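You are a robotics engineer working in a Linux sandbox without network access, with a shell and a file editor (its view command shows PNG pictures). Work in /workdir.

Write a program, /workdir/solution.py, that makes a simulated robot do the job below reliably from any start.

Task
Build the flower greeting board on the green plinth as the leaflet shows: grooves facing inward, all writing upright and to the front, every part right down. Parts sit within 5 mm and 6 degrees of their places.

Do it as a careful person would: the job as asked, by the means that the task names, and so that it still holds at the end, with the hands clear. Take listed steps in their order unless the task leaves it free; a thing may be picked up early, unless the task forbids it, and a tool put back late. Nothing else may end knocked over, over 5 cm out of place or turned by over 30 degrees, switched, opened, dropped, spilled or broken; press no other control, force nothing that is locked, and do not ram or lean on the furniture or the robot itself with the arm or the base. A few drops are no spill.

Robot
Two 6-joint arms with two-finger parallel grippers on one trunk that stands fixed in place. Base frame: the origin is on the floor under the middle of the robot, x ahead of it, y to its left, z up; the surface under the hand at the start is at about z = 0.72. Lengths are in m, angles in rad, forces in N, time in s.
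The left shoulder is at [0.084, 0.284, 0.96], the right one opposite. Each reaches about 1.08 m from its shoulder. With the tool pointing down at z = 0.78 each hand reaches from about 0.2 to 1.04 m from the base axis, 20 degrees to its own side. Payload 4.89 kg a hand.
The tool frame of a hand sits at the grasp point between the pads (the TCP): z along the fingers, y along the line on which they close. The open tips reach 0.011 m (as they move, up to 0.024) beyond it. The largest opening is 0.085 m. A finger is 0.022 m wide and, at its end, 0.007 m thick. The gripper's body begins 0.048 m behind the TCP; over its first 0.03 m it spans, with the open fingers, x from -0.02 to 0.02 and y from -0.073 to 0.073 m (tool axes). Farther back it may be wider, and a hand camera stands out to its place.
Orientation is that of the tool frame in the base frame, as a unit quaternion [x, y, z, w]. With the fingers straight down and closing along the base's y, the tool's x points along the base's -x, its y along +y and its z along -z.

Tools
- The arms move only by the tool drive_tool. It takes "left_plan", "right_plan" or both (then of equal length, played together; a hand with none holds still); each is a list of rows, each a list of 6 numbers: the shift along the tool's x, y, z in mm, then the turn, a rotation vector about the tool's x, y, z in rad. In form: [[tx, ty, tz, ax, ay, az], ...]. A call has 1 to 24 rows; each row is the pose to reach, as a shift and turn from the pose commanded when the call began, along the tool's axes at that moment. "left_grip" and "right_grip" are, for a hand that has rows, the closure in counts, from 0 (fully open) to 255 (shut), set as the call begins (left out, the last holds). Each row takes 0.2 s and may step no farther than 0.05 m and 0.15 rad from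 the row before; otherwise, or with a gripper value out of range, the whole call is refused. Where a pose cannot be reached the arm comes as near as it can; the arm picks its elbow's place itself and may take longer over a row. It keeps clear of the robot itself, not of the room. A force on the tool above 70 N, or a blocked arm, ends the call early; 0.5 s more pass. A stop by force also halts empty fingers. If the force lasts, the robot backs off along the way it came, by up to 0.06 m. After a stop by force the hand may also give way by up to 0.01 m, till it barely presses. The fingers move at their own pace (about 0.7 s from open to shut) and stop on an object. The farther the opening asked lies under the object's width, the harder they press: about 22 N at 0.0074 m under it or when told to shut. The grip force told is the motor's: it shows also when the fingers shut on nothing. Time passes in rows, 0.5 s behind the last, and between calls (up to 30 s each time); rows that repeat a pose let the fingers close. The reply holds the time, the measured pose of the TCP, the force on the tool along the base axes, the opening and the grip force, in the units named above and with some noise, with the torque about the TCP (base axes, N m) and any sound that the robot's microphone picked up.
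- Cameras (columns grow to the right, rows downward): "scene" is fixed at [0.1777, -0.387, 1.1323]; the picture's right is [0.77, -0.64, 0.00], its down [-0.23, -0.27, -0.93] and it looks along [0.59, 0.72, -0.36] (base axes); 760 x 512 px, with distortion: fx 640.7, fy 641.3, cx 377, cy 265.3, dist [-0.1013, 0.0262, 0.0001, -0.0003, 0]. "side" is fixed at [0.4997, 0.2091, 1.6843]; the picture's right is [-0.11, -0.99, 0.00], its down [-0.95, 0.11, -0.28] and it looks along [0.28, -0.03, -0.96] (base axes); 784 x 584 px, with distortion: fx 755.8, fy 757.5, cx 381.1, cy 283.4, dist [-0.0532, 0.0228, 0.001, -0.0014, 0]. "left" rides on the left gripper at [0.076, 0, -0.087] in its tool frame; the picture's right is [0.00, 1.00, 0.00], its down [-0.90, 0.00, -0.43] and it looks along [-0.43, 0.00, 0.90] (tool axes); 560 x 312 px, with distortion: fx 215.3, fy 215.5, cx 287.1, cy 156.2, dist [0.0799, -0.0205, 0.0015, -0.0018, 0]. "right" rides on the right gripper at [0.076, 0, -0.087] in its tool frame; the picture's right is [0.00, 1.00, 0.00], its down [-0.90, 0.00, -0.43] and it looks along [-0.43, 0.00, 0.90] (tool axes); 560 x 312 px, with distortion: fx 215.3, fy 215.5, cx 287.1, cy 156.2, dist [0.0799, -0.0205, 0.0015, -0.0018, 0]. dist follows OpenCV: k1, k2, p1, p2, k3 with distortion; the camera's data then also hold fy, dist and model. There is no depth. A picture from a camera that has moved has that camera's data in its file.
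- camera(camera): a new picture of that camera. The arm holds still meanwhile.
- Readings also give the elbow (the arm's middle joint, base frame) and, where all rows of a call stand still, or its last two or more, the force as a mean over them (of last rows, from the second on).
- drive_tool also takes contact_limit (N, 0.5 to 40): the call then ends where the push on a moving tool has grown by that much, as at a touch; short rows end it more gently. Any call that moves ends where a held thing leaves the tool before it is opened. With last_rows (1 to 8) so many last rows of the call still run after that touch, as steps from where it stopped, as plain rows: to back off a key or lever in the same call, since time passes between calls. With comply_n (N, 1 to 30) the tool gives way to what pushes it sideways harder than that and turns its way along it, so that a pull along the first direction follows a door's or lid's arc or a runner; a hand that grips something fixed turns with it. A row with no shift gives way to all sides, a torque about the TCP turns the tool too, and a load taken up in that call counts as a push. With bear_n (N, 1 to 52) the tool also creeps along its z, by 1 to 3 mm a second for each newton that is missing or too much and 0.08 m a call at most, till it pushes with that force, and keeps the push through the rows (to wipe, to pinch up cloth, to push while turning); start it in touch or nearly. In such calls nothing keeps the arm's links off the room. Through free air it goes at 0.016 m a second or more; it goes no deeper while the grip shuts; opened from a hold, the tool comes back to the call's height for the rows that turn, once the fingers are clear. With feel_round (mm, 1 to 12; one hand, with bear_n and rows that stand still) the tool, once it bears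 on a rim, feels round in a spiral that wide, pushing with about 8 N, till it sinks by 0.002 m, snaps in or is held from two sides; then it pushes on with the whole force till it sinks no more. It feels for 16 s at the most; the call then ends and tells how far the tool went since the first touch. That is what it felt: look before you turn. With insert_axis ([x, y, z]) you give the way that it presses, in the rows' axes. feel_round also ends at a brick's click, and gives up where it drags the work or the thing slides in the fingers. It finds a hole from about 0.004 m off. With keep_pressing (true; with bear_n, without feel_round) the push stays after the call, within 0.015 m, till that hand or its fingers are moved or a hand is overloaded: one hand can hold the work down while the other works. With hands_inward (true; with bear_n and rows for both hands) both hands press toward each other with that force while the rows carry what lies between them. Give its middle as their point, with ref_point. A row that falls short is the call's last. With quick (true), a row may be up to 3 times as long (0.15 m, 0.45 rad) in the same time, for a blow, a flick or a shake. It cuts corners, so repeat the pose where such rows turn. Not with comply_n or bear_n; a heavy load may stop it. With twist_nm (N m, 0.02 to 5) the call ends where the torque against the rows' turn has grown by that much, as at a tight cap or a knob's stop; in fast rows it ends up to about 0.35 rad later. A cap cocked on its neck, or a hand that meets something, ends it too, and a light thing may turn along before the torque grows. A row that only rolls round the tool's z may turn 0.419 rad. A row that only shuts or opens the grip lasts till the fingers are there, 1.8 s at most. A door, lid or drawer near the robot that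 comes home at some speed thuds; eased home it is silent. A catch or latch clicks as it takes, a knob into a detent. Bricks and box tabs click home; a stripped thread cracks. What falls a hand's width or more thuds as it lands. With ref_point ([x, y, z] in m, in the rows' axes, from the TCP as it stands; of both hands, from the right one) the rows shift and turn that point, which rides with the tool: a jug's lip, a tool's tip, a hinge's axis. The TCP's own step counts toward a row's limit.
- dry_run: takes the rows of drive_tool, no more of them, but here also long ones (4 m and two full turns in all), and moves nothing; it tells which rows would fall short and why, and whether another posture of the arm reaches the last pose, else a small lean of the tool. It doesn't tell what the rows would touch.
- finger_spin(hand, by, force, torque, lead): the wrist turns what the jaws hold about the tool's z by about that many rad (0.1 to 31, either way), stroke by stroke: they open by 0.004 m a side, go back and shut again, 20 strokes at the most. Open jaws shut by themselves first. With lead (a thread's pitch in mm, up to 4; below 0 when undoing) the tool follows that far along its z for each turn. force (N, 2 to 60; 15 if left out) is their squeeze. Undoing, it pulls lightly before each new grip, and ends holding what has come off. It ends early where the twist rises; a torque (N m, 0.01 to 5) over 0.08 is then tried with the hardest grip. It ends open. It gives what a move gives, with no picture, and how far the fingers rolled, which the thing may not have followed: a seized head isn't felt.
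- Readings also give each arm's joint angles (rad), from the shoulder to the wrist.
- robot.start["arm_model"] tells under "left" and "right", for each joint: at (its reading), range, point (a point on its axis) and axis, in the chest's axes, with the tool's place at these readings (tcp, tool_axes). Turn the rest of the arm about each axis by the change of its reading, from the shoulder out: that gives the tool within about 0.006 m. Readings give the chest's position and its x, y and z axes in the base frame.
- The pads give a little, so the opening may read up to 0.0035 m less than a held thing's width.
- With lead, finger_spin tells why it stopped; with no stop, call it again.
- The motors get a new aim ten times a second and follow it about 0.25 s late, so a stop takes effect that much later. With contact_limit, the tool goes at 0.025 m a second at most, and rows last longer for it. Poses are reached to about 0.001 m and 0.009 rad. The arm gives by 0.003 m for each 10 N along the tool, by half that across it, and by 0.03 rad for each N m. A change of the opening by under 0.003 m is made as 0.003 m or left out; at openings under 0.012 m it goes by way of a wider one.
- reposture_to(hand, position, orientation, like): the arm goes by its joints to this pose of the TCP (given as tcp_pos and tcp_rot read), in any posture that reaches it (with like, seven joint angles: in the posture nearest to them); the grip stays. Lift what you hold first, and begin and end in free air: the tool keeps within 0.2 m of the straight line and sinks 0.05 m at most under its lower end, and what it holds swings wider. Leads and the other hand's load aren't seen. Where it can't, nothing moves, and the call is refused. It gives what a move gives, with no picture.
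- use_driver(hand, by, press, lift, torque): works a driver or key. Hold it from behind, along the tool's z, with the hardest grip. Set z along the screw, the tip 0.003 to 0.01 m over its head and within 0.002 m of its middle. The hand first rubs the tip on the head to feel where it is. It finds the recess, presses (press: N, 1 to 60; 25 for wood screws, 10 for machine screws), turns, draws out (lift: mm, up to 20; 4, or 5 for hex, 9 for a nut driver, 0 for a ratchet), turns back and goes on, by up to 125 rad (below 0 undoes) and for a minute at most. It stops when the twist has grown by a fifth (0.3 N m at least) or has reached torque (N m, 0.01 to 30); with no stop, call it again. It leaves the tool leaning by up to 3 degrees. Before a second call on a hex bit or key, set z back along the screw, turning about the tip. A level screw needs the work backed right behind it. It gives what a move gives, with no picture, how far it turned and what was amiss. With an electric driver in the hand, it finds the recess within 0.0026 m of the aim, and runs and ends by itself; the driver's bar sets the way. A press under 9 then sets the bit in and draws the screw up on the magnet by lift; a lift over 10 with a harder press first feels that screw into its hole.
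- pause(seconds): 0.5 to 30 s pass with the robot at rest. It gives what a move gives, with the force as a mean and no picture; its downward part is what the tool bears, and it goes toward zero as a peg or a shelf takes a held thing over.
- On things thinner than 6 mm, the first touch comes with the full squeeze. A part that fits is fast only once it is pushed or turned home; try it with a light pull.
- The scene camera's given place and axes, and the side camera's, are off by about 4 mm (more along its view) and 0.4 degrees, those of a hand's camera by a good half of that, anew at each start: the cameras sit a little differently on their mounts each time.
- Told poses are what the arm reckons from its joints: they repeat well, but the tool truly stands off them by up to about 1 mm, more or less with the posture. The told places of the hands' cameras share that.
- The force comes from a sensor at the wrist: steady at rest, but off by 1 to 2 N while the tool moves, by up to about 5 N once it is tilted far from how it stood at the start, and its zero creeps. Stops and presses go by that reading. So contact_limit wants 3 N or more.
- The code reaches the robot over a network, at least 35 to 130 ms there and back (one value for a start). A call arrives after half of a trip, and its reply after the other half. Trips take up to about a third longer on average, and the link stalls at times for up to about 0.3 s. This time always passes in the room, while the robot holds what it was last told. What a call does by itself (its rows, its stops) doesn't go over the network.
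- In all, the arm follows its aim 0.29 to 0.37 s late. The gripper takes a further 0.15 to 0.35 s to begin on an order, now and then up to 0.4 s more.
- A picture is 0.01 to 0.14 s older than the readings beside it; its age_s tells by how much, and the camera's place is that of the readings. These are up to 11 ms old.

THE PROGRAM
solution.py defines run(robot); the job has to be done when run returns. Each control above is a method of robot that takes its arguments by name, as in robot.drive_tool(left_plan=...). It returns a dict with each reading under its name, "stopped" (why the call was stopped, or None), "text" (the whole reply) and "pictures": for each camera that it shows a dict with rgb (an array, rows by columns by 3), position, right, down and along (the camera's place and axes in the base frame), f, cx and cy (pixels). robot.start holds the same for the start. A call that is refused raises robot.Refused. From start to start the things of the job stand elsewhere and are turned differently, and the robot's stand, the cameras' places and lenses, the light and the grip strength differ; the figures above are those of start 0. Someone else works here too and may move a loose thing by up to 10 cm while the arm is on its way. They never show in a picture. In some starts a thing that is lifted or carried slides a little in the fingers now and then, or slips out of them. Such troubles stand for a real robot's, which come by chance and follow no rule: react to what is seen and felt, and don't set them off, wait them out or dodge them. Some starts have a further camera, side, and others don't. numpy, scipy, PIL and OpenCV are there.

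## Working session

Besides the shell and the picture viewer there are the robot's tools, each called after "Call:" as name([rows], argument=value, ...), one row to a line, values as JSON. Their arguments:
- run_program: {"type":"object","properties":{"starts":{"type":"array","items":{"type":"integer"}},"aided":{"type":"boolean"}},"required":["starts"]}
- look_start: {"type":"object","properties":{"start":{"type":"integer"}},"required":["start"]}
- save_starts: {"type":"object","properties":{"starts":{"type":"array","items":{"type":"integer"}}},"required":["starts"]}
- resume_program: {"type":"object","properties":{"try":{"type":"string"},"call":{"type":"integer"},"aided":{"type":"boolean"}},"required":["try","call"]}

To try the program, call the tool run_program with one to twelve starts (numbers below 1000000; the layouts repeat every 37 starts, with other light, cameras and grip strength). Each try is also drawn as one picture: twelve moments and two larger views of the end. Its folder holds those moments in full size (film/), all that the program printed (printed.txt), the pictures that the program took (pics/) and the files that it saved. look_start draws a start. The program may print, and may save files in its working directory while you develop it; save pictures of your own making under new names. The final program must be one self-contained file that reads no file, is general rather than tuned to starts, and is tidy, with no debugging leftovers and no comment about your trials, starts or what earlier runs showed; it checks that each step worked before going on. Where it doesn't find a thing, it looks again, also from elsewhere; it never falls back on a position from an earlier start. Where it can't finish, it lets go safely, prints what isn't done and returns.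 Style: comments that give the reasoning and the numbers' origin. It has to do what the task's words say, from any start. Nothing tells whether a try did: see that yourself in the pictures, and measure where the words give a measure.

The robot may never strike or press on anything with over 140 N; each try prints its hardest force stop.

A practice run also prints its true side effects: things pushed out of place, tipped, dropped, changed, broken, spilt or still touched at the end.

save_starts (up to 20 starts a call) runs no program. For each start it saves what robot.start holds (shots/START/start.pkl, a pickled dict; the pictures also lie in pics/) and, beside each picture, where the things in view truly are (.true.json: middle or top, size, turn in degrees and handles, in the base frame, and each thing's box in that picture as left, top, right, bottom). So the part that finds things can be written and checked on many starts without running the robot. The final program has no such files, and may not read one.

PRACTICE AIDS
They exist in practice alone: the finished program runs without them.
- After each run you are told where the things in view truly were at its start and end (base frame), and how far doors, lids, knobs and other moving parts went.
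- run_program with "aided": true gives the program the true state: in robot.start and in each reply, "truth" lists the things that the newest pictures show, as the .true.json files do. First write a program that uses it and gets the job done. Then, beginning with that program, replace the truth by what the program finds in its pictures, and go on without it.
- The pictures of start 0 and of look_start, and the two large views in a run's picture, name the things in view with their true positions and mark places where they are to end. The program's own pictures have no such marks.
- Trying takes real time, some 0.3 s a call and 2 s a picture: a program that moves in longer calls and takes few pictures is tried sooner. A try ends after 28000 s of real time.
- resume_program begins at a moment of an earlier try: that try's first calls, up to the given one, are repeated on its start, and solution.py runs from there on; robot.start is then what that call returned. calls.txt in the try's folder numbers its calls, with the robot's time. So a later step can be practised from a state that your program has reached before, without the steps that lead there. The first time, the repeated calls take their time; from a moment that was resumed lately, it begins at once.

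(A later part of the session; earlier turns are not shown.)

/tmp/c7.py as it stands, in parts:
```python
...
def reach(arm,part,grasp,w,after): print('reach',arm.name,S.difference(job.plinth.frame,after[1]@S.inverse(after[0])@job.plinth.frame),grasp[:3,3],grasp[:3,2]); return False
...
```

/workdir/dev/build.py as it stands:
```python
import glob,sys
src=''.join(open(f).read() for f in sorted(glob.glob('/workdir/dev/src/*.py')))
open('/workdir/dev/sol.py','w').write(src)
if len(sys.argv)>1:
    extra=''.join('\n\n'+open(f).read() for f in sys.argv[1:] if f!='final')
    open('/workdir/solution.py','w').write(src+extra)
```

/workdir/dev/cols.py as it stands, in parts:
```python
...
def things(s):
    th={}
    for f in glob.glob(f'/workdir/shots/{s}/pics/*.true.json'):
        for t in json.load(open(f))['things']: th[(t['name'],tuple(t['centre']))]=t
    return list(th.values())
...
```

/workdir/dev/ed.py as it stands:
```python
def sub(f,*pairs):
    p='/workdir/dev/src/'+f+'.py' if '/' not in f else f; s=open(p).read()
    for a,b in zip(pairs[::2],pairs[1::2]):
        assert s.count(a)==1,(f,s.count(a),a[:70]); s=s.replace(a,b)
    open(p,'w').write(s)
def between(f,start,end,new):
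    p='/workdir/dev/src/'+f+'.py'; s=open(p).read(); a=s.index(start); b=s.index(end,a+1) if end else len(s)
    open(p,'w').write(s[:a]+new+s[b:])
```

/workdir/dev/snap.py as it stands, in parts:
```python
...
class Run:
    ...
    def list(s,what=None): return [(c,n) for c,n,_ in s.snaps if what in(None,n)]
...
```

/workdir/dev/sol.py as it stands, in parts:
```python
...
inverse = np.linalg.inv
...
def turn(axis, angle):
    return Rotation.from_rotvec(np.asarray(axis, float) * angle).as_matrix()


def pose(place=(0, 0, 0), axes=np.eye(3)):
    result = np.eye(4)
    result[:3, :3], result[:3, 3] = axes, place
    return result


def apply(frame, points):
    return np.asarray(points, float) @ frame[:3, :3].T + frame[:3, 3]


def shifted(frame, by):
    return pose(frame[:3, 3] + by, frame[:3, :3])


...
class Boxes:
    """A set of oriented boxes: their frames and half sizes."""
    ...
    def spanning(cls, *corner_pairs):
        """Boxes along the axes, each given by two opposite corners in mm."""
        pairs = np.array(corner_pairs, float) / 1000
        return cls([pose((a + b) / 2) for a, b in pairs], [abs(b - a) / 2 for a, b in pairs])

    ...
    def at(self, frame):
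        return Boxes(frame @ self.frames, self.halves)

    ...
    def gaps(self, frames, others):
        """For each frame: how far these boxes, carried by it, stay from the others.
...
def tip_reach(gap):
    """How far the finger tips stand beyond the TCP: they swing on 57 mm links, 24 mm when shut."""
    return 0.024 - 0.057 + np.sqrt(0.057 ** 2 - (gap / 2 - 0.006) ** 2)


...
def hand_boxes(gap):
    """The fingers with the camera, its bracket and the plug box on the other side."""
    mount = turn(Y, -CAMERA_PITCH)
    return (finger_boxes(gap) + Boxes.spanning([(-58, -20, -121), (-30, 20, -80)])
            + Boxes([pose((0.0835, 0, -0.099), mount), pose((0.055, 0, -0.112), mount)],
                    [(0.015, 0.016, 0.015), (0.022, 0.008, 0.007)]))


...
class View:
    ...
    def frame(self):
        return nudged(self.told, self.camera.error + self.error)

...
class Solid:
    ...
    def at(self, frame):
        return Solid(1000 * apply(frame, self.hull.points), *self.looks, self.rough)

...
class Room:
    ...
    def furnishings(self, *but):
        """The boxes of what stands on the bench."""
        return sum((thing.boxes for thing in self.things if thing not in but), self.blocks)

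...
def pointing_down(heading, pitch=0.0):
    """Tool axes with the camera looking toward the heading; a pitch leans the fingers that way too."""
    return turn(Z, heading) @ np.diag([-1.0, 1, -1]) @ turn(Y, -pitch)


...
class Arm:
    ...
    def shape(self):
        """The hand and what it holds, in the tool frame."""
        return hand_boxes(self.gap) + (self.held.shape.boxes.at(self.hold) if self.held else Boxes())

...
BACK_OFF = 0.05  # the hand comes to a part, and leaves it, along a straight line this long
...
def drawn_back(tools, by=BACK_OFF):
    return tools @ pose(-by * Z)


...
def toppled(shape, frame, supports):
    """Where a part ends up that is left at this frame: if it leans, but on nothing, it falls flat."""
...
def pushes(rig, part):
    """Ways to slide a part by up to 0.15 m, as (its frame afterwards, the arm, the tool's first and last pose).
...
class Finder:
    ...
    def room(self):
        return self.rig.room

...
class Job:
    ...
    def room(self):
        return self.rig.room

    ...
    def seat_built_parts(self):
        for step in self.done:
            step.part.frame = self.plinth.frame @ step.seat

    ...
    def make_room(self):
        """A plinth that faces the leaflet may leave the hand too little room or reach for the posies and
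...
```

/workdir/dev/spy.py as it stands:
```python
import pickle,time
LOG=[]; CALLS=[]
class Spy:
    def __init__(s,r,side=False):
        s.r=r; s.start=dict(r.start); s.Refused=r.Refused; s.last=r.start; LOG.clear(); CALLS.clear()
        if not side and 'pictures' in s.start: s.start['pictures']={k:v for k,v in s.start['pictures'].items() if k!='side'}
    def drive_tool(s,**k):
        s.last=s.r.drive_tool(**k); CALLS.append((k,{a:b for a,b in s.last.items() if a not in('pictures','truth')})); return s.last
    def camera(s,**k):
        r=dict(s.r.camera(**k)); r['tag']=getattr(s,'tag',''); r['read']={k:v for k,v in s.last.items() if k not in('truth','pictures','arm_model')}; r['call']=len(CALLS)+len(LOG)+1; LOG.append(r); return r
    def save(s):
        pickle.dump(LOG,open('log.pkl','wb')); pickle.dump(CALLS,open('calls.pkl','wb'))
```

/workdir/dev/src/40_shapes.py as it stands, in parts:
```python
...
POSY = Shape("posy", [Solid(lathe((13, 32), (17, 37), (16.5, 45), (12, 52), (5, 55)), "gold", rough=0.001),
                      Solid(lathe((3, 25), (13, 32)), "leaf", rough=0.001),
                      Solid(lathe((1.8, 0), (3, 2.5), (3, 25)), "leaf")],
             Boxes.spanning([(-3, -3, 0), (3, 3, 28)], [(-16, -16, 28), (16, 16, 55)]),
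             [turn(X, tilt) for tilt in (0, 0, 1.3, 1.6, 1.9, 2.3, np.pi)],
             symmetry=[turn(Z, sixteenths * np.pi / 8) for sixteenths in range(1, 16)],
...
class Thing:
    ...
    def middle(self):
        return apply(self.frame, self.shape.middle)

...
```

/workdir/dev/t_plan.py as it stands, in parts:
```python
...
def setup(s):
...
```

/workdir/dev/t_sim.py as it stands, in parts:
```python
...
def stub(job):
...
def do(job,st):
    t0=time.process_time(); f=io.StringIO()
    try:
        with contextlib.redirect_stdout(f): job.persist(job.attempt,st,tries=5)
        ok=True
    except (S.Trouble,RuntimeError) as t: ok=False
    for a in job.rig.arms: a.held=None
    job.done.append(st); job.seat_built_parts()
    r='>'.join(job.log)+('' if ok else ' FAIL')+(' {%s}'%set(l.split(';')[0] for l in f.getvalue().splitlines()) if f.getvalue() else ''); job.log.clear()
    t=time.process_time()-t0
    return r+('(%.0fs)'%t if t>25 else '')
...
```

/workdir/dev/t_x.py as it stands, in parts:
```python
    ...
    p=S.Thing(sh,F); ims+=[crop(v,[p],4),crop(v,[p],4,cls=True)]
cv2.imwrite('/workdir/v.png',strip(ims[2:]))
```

```bash
cd /workdir/dev; cat src/80_grasp.py; cat src/60_room.py | head -130
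```

```text
# ---------------------------------------------------------------------------------------- grasping

BACK_OFF = 0.05  # the hand comes to a part, and leaves it, along a straight line this long
HALF_ROLL = pose(axes=turn(Z, np.pi))  # leaves the fingers where they are
# How far the finger tips reach past a grip's point, with a cost: shallow grips are for lying parts.
DEPTHS = ((0.014, 0), (0.007, 0.5), (0.001, 1.5))


def opening_for(width):
    """7 mm of play on each side: enough for the measuring error and the sway of a part in its block."""
    return min(width + 0.014, FULL_GAP)


def drawn_back(tools, by=BACK_OFF):
    return tools @ pose(-by * Z)


def alike(grasps, grasp, leniency=1):
    """Which of the grasps are within about 12 degrees and 20 mm of this one, times the leniency."""
    change = grasps - grasp
    return ((np.linalg.norm(change[..., :3, :3], axis=(-2, -1)) < 0.3 * leniency)
            & (np.linalg.norm(change[..., :3, 3], axis=-1) < 0.02 * leniency))


@functools.cache
def grasps_of(shape):
    """The ways to hold a shape: tool poses in its frame, the widths between the pads, and costs."""
    tools, widths, costs = [], [], []
    angles = np.linspace(0, 2 * np.pi, 96 if shape is CARD else 48, endpoint=False)  # the card's place is tightest
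    for (point, axis, width, cost), (depth, shallow), flip, angle in itertools.product(
            shape.grips, DEPTHS, (1, -1), angles):
        along = turn(axis, angle) @ np.roll(axis, 1)
        place = np.array(point) / 1000 + (depth - tip_reach(width / 1000)) * along
        tools.append(pose(place, np.c_[np.cross(flip * axis, along), flip * axis, along]))
        widths.append(width / 1000)
        costs.append(cost + shallow)
    tools, widths, costs = np.array(tools), np.array(widths), np.array(costs)
    fits = np.zeros(len(tools), bool)
    for width in set(widths):  # the part must reach 2 mm in between the pads, and stay clear of palm and camera
        among, pads = tools[widths == width], Boxes([pose((tip_reach(width) - 0.019) * Z)], [(0.007, 0.04, 0.019)])
        fits[widths == width] = ((pads.gaps(among, shape.boxes) < -0.002)
                                 & (hand_boxes(width + 0.008).gaps(among, shape.boxes) > 0.003))
    return tools[fits], widths[fits], costs[fits]


def awkwardness(arm, tools, widths, lift, obstacles):
    """What it costs to take or set down a part at each tool pose; infinite where the hand, open and shut,
    drawn back and lifted, is not free and in reach. A leaning hand and a tight place cost more."""
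    costs, widths = np.full(tools.shape[:-2], np.inf), np.broadcast_to(widths, tools.shape[:-2])
    for width in np.unique(widths):
        left = (widths == width) & (tools[..., 2, 2] < 0.05)
        tight, opening = np.zeros(left.shape), opening_for(width)
        for gap, back, up in ((width, 0, 0), (opening, 0, 0), (opening, BACK_OFF, 0), (width, 0, lift),
                              (opening, BACK_OFF / 2, 0), (width, 0, lift / 3), (width, 0, 2 * lift / 3)):
            if left.any():
                poses = pose(up * Z) @ drawn_back(tools[left], back)
                good, gaps = arm.clearance(poses, hand_boxes(gap), obstacles, links_need=0.01)
                tight[left] += 0.25 * ramp(gaps, 0.015, 0)
                left[left] = good & (gaps > 0)
        costs[left] = tight[left] + np.arccos(-tools[left][:, 2, 2].clip(-1, 1)) ** 2
    return costs


def lift_for(part, room):
    """How far a part has to rise till it is clear of what it stands in."""
    lifts = np.arange(0.025, 0.2, 0.005)
    gaps = part.shape.boxes.gaps(np.array([shifted(part.frame, up * Z) for up in lifts]), room.furnishings(part))
    return lifts[np.argmax(gaps > MARGIN)] if np.any(gaps > MARGIN) else 0.05


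def grasps_beside(giving, spared, shape, wishes, random):
    """The most wished grasps whose way in keeps clear of the giver's hand, and which leave the spared room
    free (both as boxes in the part's frame), as (tool poses in that frame, widths, costs)."""
    tools, widths, _ = grasps_of(shape)
    tools, widths = (shape.symmetry[:, None] @ tools).reshape(-1, 4, 4), np.tile(widths, len(shape.symmetry))
    costs = np.tile(wishes, len(shape.symmetry))
    order, kept = np.argsort(costs + 0.3 * random.random(len(costs))), np.zeros(0, int)
    for batch in np.array_split(order, 1 + len(order) // 200):
        for width, back, opened in itertools.product(set(widths[batch]), (0, BACK_OFF / 2, BACK_OFF), (0, 1)):
            among = batch[(widths[batch] == width) & np.isfinite(costs[batch])]
            gaps = hand_boxes(opening_for(width) if opened else width).gaps(drawn_back(tools[among], back),
                                                                             giving if back else giving + spared)
            costs[among] += np.where(gaps > 0.002, 0.5 * ramp(gaps, 0.015, 0), np.inf)
        kept = np.r_[kept, batch[np.isfinite(costs[batch])]]
        if len(kept) >= 40:
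            break
    return tools[kept], widths[kept], costs[kept]


def meetings(rig, giver, hold, gap, part, wishes, spared):
    """Where a part that the giver holds like this can be passed on, the best first, as (its frame, the
    taker's grasp, the width). `wishes` tells what each grasp would cost the taker."""
    taker, random, count = rig.other(giver), rig.random, 20000
    giving = (hand_boxes(gap) + hand_boxes(opening_for(gap))).at(inverse(hold))
    tools, widths, costs = grasps_beside(giving, spared, part.shape, wishes, random)
    if not len(tools):
        return
    # Half of the tries have the part about upright, where the taker's camera can see its faces best.
    chosen, frames = np.arange(count) % len(tools), np.tile(np.eye(4), (count, 1, 1))
    leans = np.c_[random.normal(0, 1, (count, 2)) * random.choice((0.35, 1.6), (count, 1)), np.zeros(count)]
    frames[:, :3, :3] = (Rotation.from_rotvec(np.outer(random.uniform(-np.pi, np.pi, count), Z))
                         * Rotation.from_rotvec(leans)).as_matrix()
    frames[:, :3, 3] = random.uniform((0.3, -0.5, BENCH_Z + 0.06), (0.85, 0.5, BENCH_Z + 0.33), (count, 3))
    costs = costs[chosen] + 1 - frames[:, 2, 2] + carrying_toll(rig.room, part.shape, frames)
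    if giver.held and part.sides_known:  # staying where it is saves a move
        frames[:len(tools)], costs[:len(tools)] = part.frame, costs[:len(tools)] - 5
    gives, takes = frames @ inverse(hold), frames @ tools[chosen]
    good = np.all([arm.linkage.solve(drawn_back(poses, back))[0] for arm, poses in ((giver, gives), (taker, takes))
                   for back in (0, BACK_OFF)], axis=0)
    obstacles = rig.room.obstacles(part)
    good[good] = giver.free(gives[good], hand_boxes(gap) + part.shape.boxes.at(hold), obstacles, 0.02)
    for i in sorted(np.flatnonzero(good), key=costs.__getitem__)[:150]:
        width, around = widths[chosen[i]], obstacles + giver.links(gives[i]).grown(0.02) + giver.column
        if (taker.free(np.array([takes[i], drawn_back(takes[i])]), hand_boxes(opening_for(width)), around).all()
                and giver.free(drawn_back(gives[i:i + 1]), hand_boxes(FULL_GAP), obstacles)[0]):
            yield frames[i], tools[chosen[i]], width


def toppled(shape, frame, supports):
    """Where a part ends up that is left at this frame: if it leans, but on nothing, it falls flat."""
    thin = frame[:3, np.argmin(100 * shape.size - abs(frame[2, :3]))]  # of two like axes, the steeper
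    thin = thin * np.copysign(1, thin[2])
    if shape is POSY or abs(frame[2, :3]).max() > 0.99:
        return frame
    axes = turn(unit(np.cross(thin, Z)), np.arccos(thin[2])) @ frame[:3, :3]
    flat = pose(np.r_[apply(frame, shape.middle)[:2], BENCH_Z + shape.size.min() / 2] - axes @ shape.middle, axes)
    return flat if shape.boxes.gaps(flat[None], supports)[0] > 0 else frame


def pushes(rig, part):
    """Ways to slide a part by up to 0.15 m, as (its frame afterwards, the arm, the tool's first and last pose).
    The shut fingers push in line with the part's middle, so that it hardly turns. Posies give way to it."""
    room, random, shut = rig.room, rig.random, hand_boxes(0)
    firm = room.furnishings(part, *(thing for thing in room.things if thing.shape is POSY)) + room.clutter
    lengthways, obstacles = part.frame[:3, part.shape.size.argmax()], room.obstacles(part)
    foot = np.r_[part.middle[:2], apply(part.frame, part.shape.corners)[:, 2].min() + 0.005]
    for heading in np.arctan2(lengthways[1], lengthways[0]) + np.arange(24) * np.pi / 12:
        way, reaches = turn(Z, heading) @ X, []
        shifts = np.array([pose(by * way) for by in np.arange(0, 0.155, 0.01)])
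        gaps = part.shape.boxes.gaps(shifts @ part.frame, firm)
        inset = apply(inverse(room.bench), part.middle + shifts[:, :3, 3])[:, :2].min(1)
        shifts = shifts[np.logical_and.accumulate((gaps > min(gaps[0], 0) - 0.002) & (inset >= min(inset[0], 0.05)))]
        for lean in np.linspace(0, 0.5, 30) if len(shifts) > 2 else ():
            axes = pointing_down(random.uniform(-np.pi, np.pi)) @ turn(turn(Z, random.uniform(-np.pi, np.pi)) @ X, lean)
            starts = np.array([drawn_back(pose(foot - back * way, axes), tip_reach(0) + 0.01 * lean)
                               for back in np.arange(0, 0.15, 0.003)])
            start = starts[np.argmax(shut.gaps(starts, part.boxes) > 0.004)]
            for arm in rig.arms:  # it must be free to come down, and to rise from wherever it stops
                free = np.all([arm.free(shifts @ shifted(start, up * Z), shut, obstacles, 0.001)
                               for up in (0, BACK_OFF / 2, BACK_OFF)], axis=0)
                reaches.append((np.cumprod(free).sum(), arm, start))
            count, arm, start = max(reaches, key=lambda reach: reach[0])
            if count == len(shifts):
                break
        for shift in shifts[:count][:1:-3] if reaches else ():
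            yield toppled(part.shape, shift @ part.frame, firm), arm, start, shift @ start


# ---------------------------------------------------------------------------------------- the room

BENCH_DEPTH = 0.543
SIDE_WALL = 0.083  # the wall's distance from the bench's left end; the back wall stands at its edge


def bench_corner(views):
    """The frame at the bench's front left corner (x along it, y into it), from where wood shows."""
    cell = 0.005
    base = np.stack(np.meshgrid(np.arange(-0.2, 1.3, cell), np.arange(-1.1, 1.1, cell), [BENCH_Z]), -1)[:, :, 0]
    wood, seen = np.zeros((2, *base.shape[:2]))
    for view in views:
        row, column, shown = view.locate(base)
        lit = ramp(view.rgb[row, column, 1], 0.35, 0.55)  # the bench's edge and legs are darker
        wood += view.layer("wood")[row, column] * lit * shown
        seen += shown
    # Only at the bench's own height do most views agree on wood, and over more than thin streaks.
    points, bins = base[ndimage.binary_opening(wood > 0.6 * seen, np.ones((3, 3)))], np.arange(-2, 2, cell)

    def edge(way):
        """The line across this way that has most wood in the 0.08 m behind it, and none before it."""
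        before = np.r_[0, np.histogram(points @ way, bins)[0].cumsum()]
        worth = before[16:] - 3 * before[:-16]
        return worth.max(), bins[worth.argmax()]

    (area, front), heading = max((edge(turn(Z, heading)[:, 0]), heading)
                                 for heading in np.radians(np.arange(-70, 70, 0.5)))
    if area * cell ** 2 < 0.01:
        raise Trouble("the bench is not in sight")
    axes = turn(Z, heading - QUARTER)
    return pose(axes @ (np.percentile(points @ axes[:, 0], 0.3), front, BENCH_Z), axes)


class Room:
    """Everything that the arms must keep clear of."""

    def __init__(self, bench):
        self.bench, self.things, self.stands, self.blocks, self.clutter = bench, [], {}, Boxes(), Boxes()
        depth, wall = 1000 * BENCH_DEPTH, -1000 * SIDE_WALL
        self.top = Boxes.spanning([(0, 0, -700), (2500, depth, 0)]).at(bench)
        self.walls = Boxes.spanning([(wall - 300, -2000, -700), (wall, depth, 1500)],
                                    [(wall, depth, 0), (2500, depth + 300, 1500)]).at(bench)
        self.surveyed = 0.0  # how far along the bench all things are known

    def furnishings(self, *but):
        """The boxes of what stands on the bench."""
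        return sum((thing.boxes for thing in self.things if thing not in but), self.blocks)

    def obstacles(self, *but, doubt=0.0):
        """All but these things. Where things stand on the bench is known only within the doubt."""
        # Where nothing is known yet, things may stand as high as a leaflet.
        unknown = Boxes.spanning([(1000 * self.surveyed, 0, 0), (2500, 1000 * BENCH_DEPTH, 270)]).at(self.bench)
        return (self.furnishings(*but) + self.clutter).grown((doubt, doubt, 0)) + self.top + self.walls + TRUNK + unknown

    def stand_of(self, thing):
        """The block that a thing stands in, if it is upright at the height for that; blocks are square to the bench."""
        standing = thing.upright and thing.frame[2, 3] < BENCH_Z + 0.012
        return thing.shape.stand.at(pose(thing.frame[:3, 3], self.bench[:3, :3])) if standing else Boxes()

    def note_stand(self, thing):
        """Like parts stand side by side in one block, so the room between their shares of it is filled in."""
        self.stands[thing] = self.stand_of(thing)
        stands = [stand for stand in self.stands.values() if stand.highest]
        self.blocks = sum((Boxes((one.frames + two.frames) / 2, one.halves)
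                           for one, two in itertools.combinations_with_replacement(stands, 2)
                           if np.allclose(one.halves, two.halves) and abs(one.frames - two.frames).max() < 0.1), Boxes())

    def scatter(self, count=250000):
        """Random points over the bench as far as the arms reach, most of them low."""
        shares = np.random.default_rng(2).random((count, 3)) ** (1, 1, 2.5)
        return apply(self.bench, shares * (1.2, BENCH_DEPTH, 0.18) + (0, 0, 0.002))

    def note_clutter(self, views):
        """Boxes for other things: where two views show something unknown on the bench and none bare wood."""
        cell, heights = 0.012, np.arange(0.008, 0.2, 0.012)
        grid = np.stack(np.meshgrid(np.arange(0, 1.2, cell), np.arange(0, BENCH_DEPTH, cell), heights), -1)
        points, known = apply(self.bench, grid), self.furnishings().grown(0.008)
        apart_from_known = known.distance(points[:, :, 0]) > 0.02  # what is nearer is their shadow, or their error
        filled, bare = np.zeros(grid.shape[:3], int), np.zeros(grid.shape[:3], bool)
        for view in views:
            other = ndimage.binary_opening(view.layer("wood") < 0.3, np.ones((2, 2)))
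            on_bench = view.ranges(self.top.grown((-0.01, -0.01, 0))) < view.ranges(known + self.walls)
            row, column, shown = view.locate(points)
            # Widened by half a cell (4 pixels from the survey's height), so that thin things count.
            filled += shown & ndimage.binary_dilation(other & on_bench & (view.robot_ranges > 8), iterations=4)[row, column]
            bare |= shown & on_bench[row, column] & ~ndimage.binary_dilation(other, iterations=4)[row, column]
        standing = np.logical_and.accumulate(~bare, axis=2) & (filled >= 2) & apart_from_known[..., None]
        tops = ndimage.maximum_filter((standing * (heights + cell / 2)).max(2), 2)[1::2, 1::2]  # 2 x 2 to a box
        places = np.dstack([grid[1::2, 1::2, 0, :2] - cell / 2, tops / 2])[tops > 0]
        self.clutter = Boxes([pose(p) for p in places], [(cell, cell, p[2]) for p in places]).at(self.bench)

    def clear_away(self, thing):
        """Drops the clutter that has turned out to be this thing."""
        keep = thing.boxes.distance(self.clutter.frames[:, :3, 3]) > 0.02
        self.clutter = Boxes(self.clutter.frames[keep], self.clutter.halves[keep])


class Search:
    """Looks for a shape by colour: that pose is best whose faces cover most of their own colours.

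    `freedom` is 0 for a thing that stands upright, 1 for one at rest in any way, 2 for one that may lean.
    """

    def __init__(self, sought, views, room, freedom):
        self.shape, self.views, self.room, self.freedom = sought.shape, views, room, freedom
        self.colours, self.channel = np.unique(self.shape.patches[:, 7].astype(int), return_inverse=True)
        self.known, self.blockers = [thing for thing in room.things if thing is not sought], room.furnishings(sought)
        self.random = np.random.default_rng(1)
        self.ranges = [view.ranges(self.blockers) for view in views]
        self.evidence = [self.unexplained(view) for view in views]

    def unexplained(self, view):
        """Evidence for each of the shape's colours, -1 to 1; at most 0 where something known has it."""
        layers, bench = [], view.ranges(self.room.top)
        for name in (COLOURS[colour] for colour in self.colours):
            layer, alike = view.layer(name), sum((t.boxes for t in self.known if name in t.shape.colours), Boxes())
            if name in ("red", "blue") or self.shape is LEAFLET:  # fill in the print
                layer = cv2.morphologyEx(layer, cv2.MORPH_CLOSE, np.ones((31, 31) if self.shape is LEAFLET else (7, 7)))
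            if name in LEAFLET.colours:
                alike += self.room.walls + TRUNK
            layers.append(np.minimum(2 * layer - 1, view.ranges(alike.grown(0.004)) >= bench))
        return np.stack(layers, -1)

    def readings(self, points, layers):
        """For each view: the evidence (..., colour) at the points, 0 for those that it cannot see."""
        for view, evidence, ranges in zip(self.views, layers, self.ranges):
            row, column, shown = view.locate(points)
            shown &= np.linalg.norm(points - view.frame[:3, 3], axis=-1) < ranges[row, column] + 0.003
```

Call:
run_program(starts=[130,131,132,133], aided=true)

```text
start 130: the program ran to its end; ended at 741 s after 372 calls; force stops 0; side effects: none; picture: runs/031_start130/film.png
truly, at the start (base frame, m): green plinth middle [0.818, 0.099, 0.734], turned -97.0 degrees; red lettered panel middle [0.668, 0.355, 0.759], turned -90.0 degrees; blue lettered panel middle [0.732, 0.355, 0.759], turned -90.0 degrees; gold grooved post middle [0.785, -0.065, 0.812], turned -180.0 degrees; yellow posy middle [0.894, -0.146, 0.748], turned -122.0 degrees; gold grooved post middle [0.785, -0.145, 0.812], turned -180.0 degrees; yellow posy middle [0.631, -0.149, 0.748], turned -23.0 degrees; pink flower crown middle [0.677, 0.094, 0.751], turned 81.0 degrees; white name card middle [0.67, -0.105, 0.745], turned -90.0 degrees; narrow pink petal cup middle [0.745, -0.242, 0.749], turned -90.0 degrees; sleeve with two leaves middle [0.745, -0.325, 0.747], turned -90.0 degrees; stem with a brass nut middle [0.827, -0.242, 0.772], turned -90.0 degrees; pale green calyx middle [0.745, -0.412, 0.738], turned -90.0 degrees; wide red petal cup middle [0.827, -0.33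, 0.747], turned -90.0 degrees; white battery with a red end middle [0.67, -0.495, 0.733], turned -90.0 degrees
truly, at the end (base frame, m): green plinth middle [0.818, 0.099, 0.734], turned -97.0 degrees; red lettered panel middle [0.837, 0.098, 0.781], turned -97.0 degrees; blue lettered panel middle [0.837, 0.098, 0.847], turned -97.0 degrees; gold grooved post middle [0.849, 0.196, 0.812], turned -97.0 degrees; yellow posy middle [0.78, 0.015, 0.756], turned -90.0 degrees; gold grooved post middle [0.825, -0.003, 0.812], turned 83.0 degrees; yellow posy middle [0.8, 0.19, 0.756], turned 142.0 degrees; pink flower crown middle [0.837, 0.097, 0.914], turned 83.0 degrees; white name card middle [0.788, 0.103, 0.758], turned -97.0 degrees; narrow pink petal cup middle [0.745, -0.242, 0.749], turned -90.0 degrees; sleeve with two leaves middle [0.745, -0.325, 0.747], turned -90.0 degrees
The board is built.

start 131: the program ran to its end; ended at 833 s after 436 calls; force stops 0; side effects: none; picture: runs/031_start131/film.png
truly, at the start (base frame, m): green plinth middle [0.838, 0.168, 0.734], turned -89.0 degrees; red lettered panel middle [0.668, 0.355, 0.759], turned -90.0 degrees; blue lettered panel middle [0.732, 0.355, 0.759], turned -90.0 degrees; gold grooved post middle [0.785, -0.065, 0.812], turned -180.0 degrees; yellow posy middle [0.915, -0.044, 0.748], turned -139.0 degrees; gold grooved post middle [0.785, -0.145, 0.812], turned -180.0 degrees; yellow posy middle [0.721, 0.079, 0.748], turned -53.0 degrees; pink flower crown middle [0.653, 0.094, 0.751], turned -96.0 degrees; white name card middle [0.67, -0.105, 0.745], turned -90.0 degrees; narrow pink petal cup middle [0.745, -0.242, 0.749], turned -90.0 degrees;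 sleeve with two leaves middle [0.745, -0.325, 0.747], turned -90.0 degrees; stem with a brass nut middle [0.827, -0.242, 0.772], turned -90.0 degrees; pale green calyx middle [0.745, -0.412, 0.738], turned -90.0 degrees; wide red petal cup middle [0.827, -0.33, 0.747], turned -90.0 degrees; white battery with a red end middle [0.67, -0.495, 0.733], turned -90.0 degrees; cream light bud middle [0.827, -0.41, 0.752], turned -90.0 degrees
truly, at the end (base frame, m): green plinth middle [0.838, 0.168, 0.734], turned -89.0 degrees; red lettered panel middle [0.858, 0.168, 0.781], turned -89.0 degrees; blue lettered panel middle [0.858, 0.168, 0.847], turned -89.0 degrees; gold grooved post middle [0.857, 0.268, 0.812], turned -90.0 degrees; yellow posy middle [0.811, 0.079, 0.756], turned 144.0 degrees; gold grooved post middle [0.859, 0.068, 0.812], turned 91.0 degrees; yellow posy middle [0.81, 0.255, 0.756], turned -2.0 degrees; pink flower crown middle [0.858, 0.168, 0.914], turned 91.0 degrees; white name card middle [0.808, 0.168, 0.758], turned -90.0 degrees; narrow pink petal cup middle [0.745, -0.242, 0.749], turned -90.0 degrees; sleeve with two leaves middle [0.745, -0.325, 0.747], turned -90.0 degrees
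the post slipped out of the left hand; trying again
the crown slipped out of the left hand; trying again
The board is built.

start 132: the program ran to its end; ended at 721 s after 368 calls; force stops 0; side effects: none; picture: runs/031_start132/film.png
truly, at the start (base frame, m): green plinth middle [0.81, 0.161, 0.734], turned -86.0 degrees; red lettered panel middle [0.618, 0.405, 0.759], turned -90.0 degrees; blue lettered panel middle [0.682, 0.405, 0.759], turned -90.0 degrees; gold grooved post middle [0.735, -0.015, 0.812], turned -180.0 degrees; yellow posy middle [0.7, 0.044, 0.748], turned -164.0 degrees; gold grooved post middle [0.735, -0.095, 0.812], turned -180.0 degrees; yellow posy middle [0.699, 0.129, 0.748], turned -123.0 degrees; pink flower crown middle [0.602, 0.128, 0.751], turned -87.0 degrees; white name card middle [0.62, -0.055, 0.745], turned -90.0 degrees; narrow pink petal cup middle [0.695, -0.192, 0.749], turned -90.0 degrees; stem with a brass nut middle [0.777, -0.192, 0.772], turned -90.0 degrees; sleeve with two leaves middle [0.695, -0.275, 0.747], turned -90.0 degrees; wide red petal cup middle [0.777, -0.28, 0.747], turned -90.0 degrees; pale green calyx middle [0.695, -0.362, 0.738], turned -90.0 degrees; cream light bud middle [0.777, -0.36, 0.752], turned -90.0 degrees; white battery with a red end middle [0.62, -0.445, 0.733], turned -90.0 degrees
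truly, at the end (base frame, m): green plinth middle [0.81, 0.161, 0.734], turned -86.0 degrees; red lettered panel middle [0.829, 0.163, 0.781], turned -86.0 degrees; blue lettered panel middle [0.83, 0.162, 0.847], turned -86.0 degrees; gold grooved post middle [0.823, 0.263, 0.812], turned -86.0 degrees; yellow posy middle [0.788, 0.071, 0.756], turned 112.0 degrees; gold grooved post middle [0.837, 0.063, 0.812], turned 94.0 degrees; yellow posy middle [0.776, 0.247, 0.756], turned 124.0 degrees; pink flower crown middle [0.829, 0.162, 0.914], turned -86.0 degrees; white name card middle [0.779, 0.159, 0.758], turned -86.0 degrees; narrow pink petal cup middle [0.695, -0.192, 0.749], turned -90.0 degrees; sleeve with two leaves middle [0.695, -0.275, 0.747], turned -90.0 degrees; stem with a brass nut middle [0.777, -0.192, 0.772], turned -90.0 degrees; pale green calyx middle [0.695, -0.362, 0.738], turned -90.0 degrees; wide red petal cup middle [0.777, -0.28, 0.747], turned -90.0 degrees
The board is built.

start 133: the program ran to its end; ended at 694 s after 362 calls; force stops 0; side effects: none; picture: runs/031_start133/film.png
truly, at the start (base frame, m): green plinth middle [0.847, 0.204, 0.734], turned -98.0 degrees; red lettered panel middle [0.668, 0.405, 0.759], turned -90.0 degrees; blue lettered panel middle [0.732, 0.405, 0.759], turned -90.0 degrees; gold grooved post middle [0.785, -0.015, 0.812], turned -180.0 degrees; yellow posy middle [0.712, 0.066, 0.748], turned 107.0 degrees; gold grooved post middle [0.785, -0.095, 0.812], turned -180.0 degrees; yellow posy middle [0.96, 0.017, 0.748], turned 177.0 degrees; pink flower crown middle [0.622, 0.334, 0.751], turned 92.0 degrees; white name card middle [0.67, -0.055, 0.745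], turned -90.0 degrees; narrow pink petal cup middle [0.745, -0.192, 0.749], turned -90.0 degrees; sleeve with two leaves middle [0.745, -0.275, 0.747], turned -90.0 degrees; stem with a brass nut middle [0.827, -0.192, 0.772], turned -90.0 degrees; flower board leaflet middle [1.034, 0.31, 0.853], turned -90.0 degrees; wide red petal cup middle [0.827, -0.28, 0.747], turned -90.0 degrees; pale green calyx middle [0.745, -0.362, 0.738], turned -90.0 degrees
truly, at the end (base frame, m): green plinth middle [0.847, 0.204, 0.734], turned -98.0 degrees; red lettered panel middle [0.866, 0.201, 0.781], turned -98.0 degrees; blue lettered panel middle [0.866, 0.202, 0.847], turned -98.0 degrees; gold grooved post middle [0.881, 0.3, 0.812], turned -98.0 degrees; yellow posy middle [0.831, 0.295, 0.756], turned -28.0 degrees; gold grooved post middle [0.852, 0.102, 0.812], turned 82.0 degrees; yellow posy middle [0.807, 0.121, 0.756], turned 141.0 degrees; pink flower crown middle [0.867, 0.201, 0.914], turned -98.0 degrees; white name card middle [0.818, 0.208, 0.758], turned -98.0 degrees; narrow pink petal cup middle [0.745, -0.192, 0.749], turned -90.0 degrees; sleeve with two leaves middle [0.745, -0.275, 0.747], turned -90.0 degrees; stem with a brass nut middle [0.827, -0.192, 0.772], turned -90.0 degrees
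The board is built.
```

```bash
cd /workdir/dev; export PYTHONPATH=.:$PYTHONPATH; python verdict.py 031; cat t_plan.py; cat src/20_arm_shape.py | head -50
```

```text
031_start130 OK  372  741s END cpu 160 rss 597
031_start131 OK  436  833s END cpu 186 rss 651
      73  ! drive the post slipped out of the left hand
     272  ! drive the crown slipped out of the left hand
031_start132 OK  368  721s END cpu 159 rss 520
031_start133 OK  362  694s END cpu 157 rss 551
from fake import *
from cols import things
import time
np.set_printoptions(suppress=True,linewidth=170,precision=2)
def setup(s):
    job=S.Job(Fake(s)); T=truths([things(s)] if isinstance(things(s),list) else [list(things(s).values())])
    red=[t for sh,t in T if sh is S.RED_PANEL][0]
    B=S.pose([*red['centre'][:2],0.72],S.turn(S.Z,np.radians(red['yaw'])))@S.pose((-.135,-.068,0))
    room=job.rig.room=S.Room(B); room.surveyed=0.95
    lf=[S.apply(S.inverse(B),t['centre']) for t in things(s) if 'leaflet' in t['name'] and 'flower' in t['name']]
    x,y=(lf[0][0],lf[0][1]-.0965) if lf else {23:(.28,.34),29:(.225,.328)}.get(s,(.25,.325))
    for p in ((x,y,0),(.95,.335,0)): room.things.append(S.Thing(S.LEAFLET,B@S.pose(p)))
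    room.clutter=S.Boxes.spanning([(765,120,0),(950,250,100)]).at(B)
    for th in [job.plinth]+[st.part for st in job.steps]:
        m=[x for x in T if x[0] is th.shape]
        if not m: print(s,'no truth',th.shape.name); continue
        T.pop([x is m[0] for x in T].index(True)); th.frame=trueframe(m[0][1],th.shape); th.sides_known=True; room.things.append(th); room.note_stand(th)
    return job
def first(g):
    try: return next(g,None)
    except S.Trouble as t: print(t)
if __name__=='__main__':
  for s in map(int,sys.argv[1:]):
    job=setup(s); out=[]; t0=time.time()
    p=job.plinth.frame; job.check_plinth=job.fit_with_board=lambda *a:None; job.find_plinth=lambda:None; out.append('%.1f'%job.front_cost(p,.004)); job.make_room()
    if job.plinth.frame is not p: out.append('PUSHED(%s,%.1f,%.1f)'%((1e3*S.difference(p,job.plinth.frame)).round(),job.front_cost(job.plinth.frame,.002),job.front_cost(job.plinth.frame,.004)))
    for st in job.steps:
        if st.part in job.room.things:
            lift=S.lift_for(st.part,job.room); c=first(job.pick_choices(st,lift))
            if c is None: out.append('NONE')
            else:
                arm,g,w=c; t0_=arm.tool; arm.tool=st.part.frame@g; arm.held=st.part; arm.gap=w; hc=job.hover_choices(arm,st); arm.gap=.085; arm.held=None; arm.tool=t0_
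                t1=np.degrees(np.arccos(-(st.part.frame@g)[2,2].clip(-1,1)))
                out.append('%s%d%s'%(arm.name[0],round(t1),'' if hc else 'PASS'))
        else: job.room.things.append(st.part); out.append('-')
        st.part.frame=job.plinth.frame@st.seat
    print(s,' '.join(out),'%.0fs'%(time.time()-t0),flush=True)

# ------------------------------------------------------------------------------- the robot's shape

FULL_GAP = 0.085
CAMERA_PLACE = np.array([0.076, 0, -0.087])  # in the tool frame, from the robot's data
CAMERA_PITCH = np.arcsin(0.43)               # the camera looks this far in from the tool's z
# The platform between the shoulders and its mast, measured from above.
TRUNK = Boxes.spanning([(-120, -560, 0), (185, 560, 800)], [(-120, -40, 800), (-40, 40, 1600)])


def tip_reach(gap):
    """How far the finger tips stand beyond the TCP: they swing on 57 mm links, 24 mm when shut."""
    return 0.024 - 0.057 + np.sqrt(0.057 ** 2 - (gap / 2 - 0.006) ** 2)


def finger_boxes(gap):
    """Pads, finger backs, knuckle links and palm at this opening, measured with the other hand's camera."""
    half, tip, share = 500 * gap, 1000 * tip_reach(gap), gap / FULL_GAP
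    knuckle = np.array([0, 56 + 10 * share, -62 - 24 * share])
    finger = np.array([0, half + 21 + 6 * share, tip - 46])
    boxes = Boxes.spanning([(-19, -42, -100), (19, 42, -75)], [(-19, -22, -75), (19, 22, -46)])
    for side in (1, -1):
        flip = np.array([1, side, 1])
        boxes += Boxes.spanning(flip * [(-11, half, tip - 38), (11, half + 7.5, tip)],
                                flip * [(-8, half, tip - 38), (8, half + 13, tip - 6)],
                                flip * [(-18, half + 1, tip - 52), (18, half + 22, tip - 36)])
        inner = (np.array([0, 13, -80]), np.array([0, half + 9, tip - 45]), 20)
        for start, end, width in ((knuckle, finger, 16), inner):
            way = flip * (end - start)
            frame = pose(flip * (start + end) / 2000, turn(X, np.arctan2(-way[1], way[2])))
            boxes += Boxes([frame], [np.array([width, 8, np.linalg.norm(way) / 2 + 7]) / 1000])
    return boxes


def hand_boxes(gap):
    """The fingers with the camera, its bracket and the plug box on the other side."""
    mount = turn(Y, -CAMERA_PITCH)
    return (finger_boxes(gap) + Boxes.spanning([(-58, -20, -121), (-30, 20, -80)])
            + Boxes([pose((0.0835, 0, -0.099), mount), pose((0.055, 0, -0.112), mount)],
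                    [(0.015, 0.016, 0.015), (0.022, 0.008, 0.007)]))


class Linkage:
    """Closed-form kinematics of one arm in its elbow-up posture, with lengths from its arm_model."""

    # Balls that cover the links: (from point, to point, how many, radius). Points as in solve().
    LINKS = ((0, 1, 7, 0.062), (1, 2, 2, 0.066), (2, 3, 8, 0.048), (4, 5, 5, 0.046),
             (5, 6, 3, 0.044), (7, 8, 7, 0.041))
    RADII = np.concatenate([[radius] * count for _, _, count, radius in LINKS])
```

```bash
cd /workdir/dev; export PYTHONPATH=.:$PYTHONPATH; cat > t_case.py <<'EOF'
"""t_case.py SEED N STEPS : draws the landing of a t_sim drop case from above"""
import sys
from t_sim import *
import cv2
def case(seed,n,steps):
    rng=np.random.default_rng(seed+n); s=int(rng.integers(37)); k=int(rng.choice(steps))
    with contextlib.redirect_stdout(io.StringIO()): job=setup(s)
    job.room.clutter=S.Boxes.spanning([(765,120,0),(950,250,100)]).at(job.room.bench)
    st=job.steps[k]; part=st.part; stub(job)
    if s in(23,29,35): job.make_room(); job.log.clear()
    job.leeway=0; job.make_room=lambda:None
    for d in job.steps[:k]:
        job.done.append(d)
        if d.part not in job.room.things: job.room.things.append(d.part)
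    job.seat_built_parts()
    a,b=part.middle,(job.plinth.frame@st.seat)[:3,3]; others=job.room.furnishings(part)+job.room.clutter; sh=part.shape
    for _ in range(2000):
        R=S.turn(S.Z,rng.uniform(-np.pi,np.pi) if sh in(S.POST,S.POSY,S.CARD) else np.arctan2(*part.frame[1::-1,0])+rng.normal(0,.3)+np.pi*rng.integers(2))@sh.rests[rng.integers(2 if sh is S.POSY else 1,min(len(sh.rests),3) if sh is not S.POSY else len(sh.rests))]
        p=a+(b-a)*rng.random()**2+rng.normal(0,.04,3); f=S.pose(p-R@sh.middle,R); f[2,3]=.72-(sh.corners@R[2]).min()
        if sh.boxes.gaps(f[None],others)[0]>0 and S.apply(S.inverse(job.room.bench),p)[:2].min()>.02: break
    part.frame=f
    return job,st
def top(job,part=None):
    im=np.full((620,800,3),255,np.uint8); B=S.inverse(job.room.bench)
    def px(p): q=S.apply(B,p); return np.c_[100+q[:,0]*1000,590-q[:,1]*1000].astype(np.int32)
    def boxes(b,c):
        for f,h in zip(b.frames,b.halves):
            pts=S.apply(f,np.array([[x,y,z] for x in(-1,1) for y in(-1,1) for z in(-1,1)])*h)
            cv2.polylines(im,[cv2.convexHull(px(pts))],True,c,1)
    boxes(job.room.top+job.room.walls,(150,150,150)); boxes(job.room.blocks+job.room.clutter,(0,100,200))
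    for t in job.room.things: boxes(t.boxes,(255,0,0) if t is part else (0,0,0))
    return im
if __name__=='__main__':
    ims=[]
    for n in eval(sys.argv[2]):
        job,st=case(int(sys.argv[1]),n,eval(sys.argv[3])); ims.append(top(job,st.part))
        print(n,'bench',job.room.bench[:3,3],np.degrees(np.arctan2(*job.room.bench[1::-1,0])),'part',st.part.middle,'pushes',len(list(S.pushes(job.rig,st.part))))
    cv2.imwrite('/workdir/v.png',cv2.resize(np.hstack(ims),None,fx=.65,fy=.65,interpolation=cv2.INTER_AREA))
EOF
python t_case.py 500 "[9,18,20]" "[2,3,4,7,0]"
```

```text
9 bench [0.6  0.49 0.72] -89.99999999999999 part [0.8  0.41 0.72] pushes 0
18 bench [0.95 0.17 0.72] -135.0 part [ 0.99 -0.07  0.72] pushes 7
20 bench [0.95 0.17 0.72] -135.0 part [ 1.06 -0.    0.72] pushes 0
```

View /workdir/v.png

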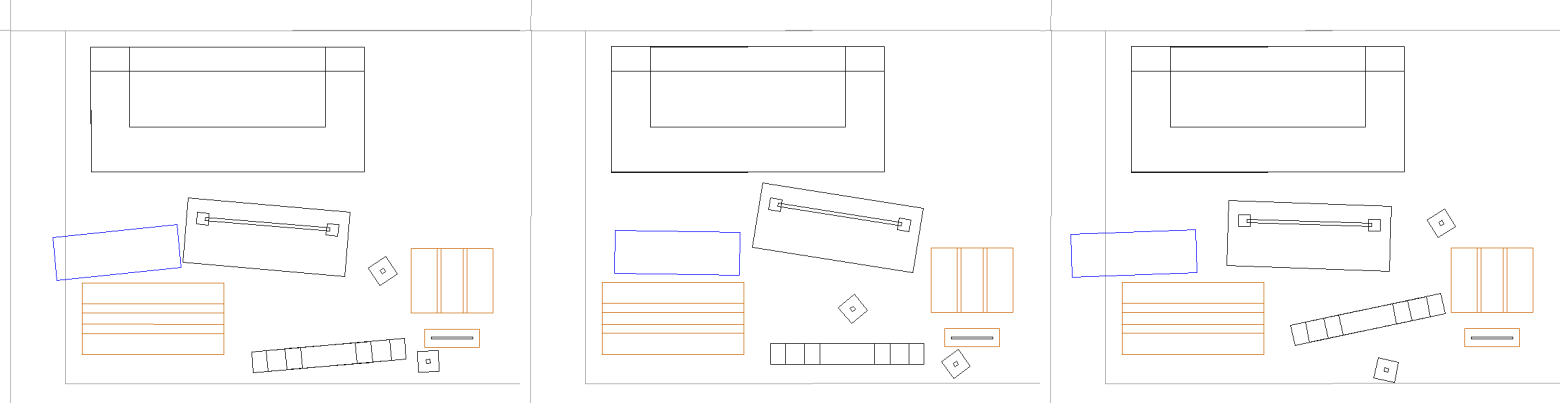

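```bash
cd /workdir/dev; export PYTHONPATH=.:$PYTHONPATH; python - <<'EOF'
from ed import *
between('80_grasp','def pushes(rig, part):',None,'''def slides(part, lever, way, obstacles, bench):
    """The frames of a part that is pushed this way, 10 mm farther each, for as long as it is free to follow.
    If the push is aimed at an end, by this lever from its middle, it also swings about the other end."""
    rate, frames = np.cross(lever, way)[2] / (0.43 * part.shape.length ** 2), []  # 0.43: 0.45 times 0.95
    for by in np.arange(0, 0.155 if abs(rate) < 0.1 else 0.065, 0.01):
        aim = part.middle + lever
        frames.append(pose(aim + by * way, turn(Z, rate * by)) @ pose(-aim) @ part.frame)
    frames = np.array(frames)
    gaps = part.shape.boxes.gaps(frames, obstacles)
    inset = (inverse(bench) @ frames @ np.r_[part.shape.middle, 1])[:, :2].min(1)
    return frames[np.logical_and.accumulate((gaps > min(gaps[0], 0) - 0.002) & (inset >= min(inset[0] - 0.01, 0.05)))]


def pushes(rig, part):
    """Ways to slide a part with the shut fingers, as (its frame afterwards, the arm, the tool's first and last
    pose). They aim at its middle, so that it hardly turns, or at an end. Posies give way to it."""
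    room, random, shut = rig.room, rig.random, hand_boxes(0)
    firm = room.furnishings(part, *(thing for thing in room.things if thing.shape is POSY)) + room.clutter
    lengthways, obstacles = part.frame[:3, part.shape.size.argmax()] * (1, 1, 0), room.obstacles(part)
    foot = np.r_[part.middle[:2], apply(part.frame, part.shape.corners)[:, 2].min() + 0.005]
    for end, heading in itertools.product((0,) if part.shape is POSY else (0, 0.45, -0.45), range(24)):
        way = turn(Z, np.arctan2(lengthways[1], lengthways[0]) + heading * np.pi / 12) @ X
        lever, reaches = end * part.shape.length * lengthways, []
        frames = slides(part, lever, way, firm, room.bench)
        if len(frames) < 3 or lever @ way > 0.001:  # pushing outward, the fingers would slip off the end
            continue
        shifts = np.array([pose(0.01 * i * way) for i in range(len(frames))])
        for lean in np.linspace(0, 0.9, 50):
            axes = pointing_down(random.uniform(-np.pi, np.pi)) @ turn(turn(Z, random.uniform(-np.pi, np.pi)) @ X, lean)
            starts = np.array([drawn_back(pose(foot + lever - back * way, axes), tip_reach(0) + 0.01 * lean)
                               for back in np.arange(0, 0.15, 0.003)])
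            start = starts[np.argmax(shut.gaps(starts, part.boxes) > 0.004)]
            for arm in rig.arms:  # it must be free to come down, and to rise from wherever it stops
                if arm.free(start[None], shut, obstacles, 0.001)[0]:
                    free = np.all([arm.free(shifts @ shifted(start, up * Z), shut, obstacles, 0.001)
                                   for up in (0, BACK_OFF / 2, BACK_OFF)], axis=0)
                    reaches.append((np.cumprod(free).sum(), arm, start))
            if reaches and reaches[-1][0] == len(frames):
                break
        count, arm, start = max(reaches, key=lambda reach: reach[0], default=(0, None, None))
        for i in range(count - 1, 1, -3):
            yield toppled(part.shape, frames[i], firm), arm, start, shifts[i] @ start
''')
EOF
grep -n "length" src/40_shapes.py; python build.py spy.py x_debug.py; (time python t_sim.py drop 500 "[9,18,20]" "[2,3,4,7,0]") 2>&1 | tail -30
```

```text
71:        self.middle, self.size, self.length = (low + high) / 2, high - low, (high - low).max()
509 36 blue panel [ 80. 201.] gap 3 NUDGE[31. -3.]>l7/66>r51/5 {{'NT blue panel where it was'}}
518 9 blue panel [142. 201.] gap 11 NUDGE[11. -2.]>r7/66>l80/5>r26/5 {{'NT blue panel where it was'}}(34s)
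520 10 blue panel [ 45. 200.] gap 11 NUDGE[0. 0.]>NUDGE[0. 0.]>NUDGE[11. -2.]>NUDGE[13. -8.]>NUDGE[ 8. -9.] FAIL {{'NT blue panel where it was'}}(36s)

real	0m58.318s
user	1m30.788s
sys	0m0.365s
```

```bash
cd /workdir/dev; export PYTHONPATH=.:$PYTHONPATH OMP_NUM_THREADS=1 OPENBLAS_NUM_THREADS=1; sed -i 's/job.persist(job.attempt,st,tries=5)/job.persist(job.attempt,st,tries=8)/' t_sim.py; (timeout 560 python t_sim.py drop 600 "range(0,30)" "[2,3,3]" > a.txt 2>&1 &  timeout 560 python t_sim.py drop 600 "range(30,60)" "[2,3,3]" > b.txt 2>&1; wait); cat a.txt b.txt | cut -c1-170 | grep -c .; cat a.txt b.txt | cut -c1-190 | grep -E "NUDGE|FAIL|Error"
```

```text
51
601 10 blue panel [ 74. 209.] gap 16 NUDGE[ 13. -10.]>NUDGE[ 7. -9.]>NUDGE[0. 0.]>NUDGE[0. 0.]>NUDGE[0. 0.]>NUDGE[ 12. -13.]>NUDGE[0. 0.]>NUDGE[0. 0.] FAIL {{'NT blue panel where it was'}}(3
602 7 red panel [357. 171.] gap 5 NUDGE[-13. -23.]>NUDGE[ -7. -61.]>r7/66>l26/5 {{'NT red panel where it was'}}(30s)
604 7 red panel [367. 172.] gap 1 NUDGE[-15. -18.]>NUDGE[-11. -57.]>r7/66>l29/5 {{'NT red panel where it was'}}(32s)
605 8 red panel [346. 170.] gap 4 NUDGE[-22. -34.]>r7/66>l31/5 {{'NT red panel where it was'}}
607 36 blue panel [ 59. 201.] gap 11 NUDGE[-10.  12.]>l44/66>r49/66>l33/5 {{'NT blue panel where it was'}}
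608 13 blue panel [ 78. 194.] gap 5 NUDGE[16. 22.]>l37/66>r10/5 {{'NT blue panel where it was'}}
613 13 blue panel [ 98. 211.] gap 1 NUDGE[17. 47.]>l7/66>r14/5 {{'NT blue panel where it was'}}
617 23 red panel [353. 121.] gap 9 NUDGE[ 0. 14.]>r7/66>l79/5>r10/5 {{'NT red panel where it was'}}
618 6 blue panel [ 66. 192.] gap 3 NUDGE[26. 17.]>l7/66>r62/5>l31/5 {{'NT blue panel where it was'}}
619 12 red panel [ 62. 195.] gap 7 NUDGE[ -0. -40.]>NUDGE[0. 0.]>NUDGE[10. -8.]>NUDGE[-8. 18.]>NUDGE[ 23. -21.]>l7/66>r84/5>l18/5 {{'NT red panel where it was'}}(39s)
621 10 blue panel [ 81. 204.] gap 4 NUDGE[0. 0.]>NUDGE[0. 0.]>NUDGE[0. 0.]>NUDGE[0. 0.]>NUDGE[0. 0.]>NUDGE[0. 0.]>NUDGE[0. 0.]>NUDGE[0. 0.] FAIL {{'NT blue panel where it was'}}(33s)
622 13 red panel [357. 108.] gap 15 NUDGE[10.  6.]>NUDGE[ -9. -18.]>NUDGE[  3. -70.]>l7/66>r52/5 {{'NT red panel where it was'}}(35s)
624 9 red panel [146. 250.] gap 21 NUDGE[-7. 19.]>r7/66>l73/5>r37/5 {{'NT red panel where it was'}}
625 13 blue panel [100. 204.] gap 1 NUDGE[15. 48.]>l7/66>r27/5 {{'NT blue panel where it was'}}
632 13 red panel [ 72. 194.] gap 0 NUDGE[ 32. -18.]>l7/66>r18/5 {{'NT red panel where it was'}}
636 7 blue panel [ 55. 210.] gap 2 NUDGE[ 21. -67.]>l7/66>r42/5 {{'NT blue panel where it was'}}
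637 5 blue panel [119. 196.] gap 0 NUDGE[13. 11.]>l7/66>r46/5>l81/5 {{'NT blue panel where it was'}}
640 36 blue panel [ 76. 198.] gap 5 NUDGE[30. -8.]>l7/66>r47/5>l42/5 {{'NT blue panel where it was'}}
641 28 red panel [147. 206.] gap 12 NUDGE[13. 24.]>l0/66>r46/5 {{'NT red panel where it was'}}
643 19 red panel [154. 198.] gap 8 NUDGE[  8. -11.]>NUDGE[10.  1.]>l0/66>r65/5>l26/5 {{'NT red panel where it was'}}
648 2 blue panel [ 62. 213.] gap 4 NUDGE[10.  9.]>l7/66>r53/5 {{'NT blue panel where it was'}}
649 23 blue panel [347. 118.] gap 1 r0/32>SETDOWN FAIL
653 6 blue panel [ 66. 199.] gap 9 NUDGE[25. 18.]>l7/66>r90/5>l34/5 {{'NT blue panel where it was'}}
655 7 blue panel [120. 198.] gap 8 NUDGE[11. 24.]>l7/66>r42/5 {{'NT blue panel where it was'}}
657 9 blue panel [121. 207.] gap 7 NUDGE[54. 22.]>NUDGE[ 9. 18.]>NUDGE[14. -7.]>NUDGE[15. -5.]>NUDGE[0. 0.]>NUDGE[0. 0.]>NUDGE[0. 0.]>NUDGE[0. 0.] FAIL {{'NT blue panel where it was'}}(52s)
```

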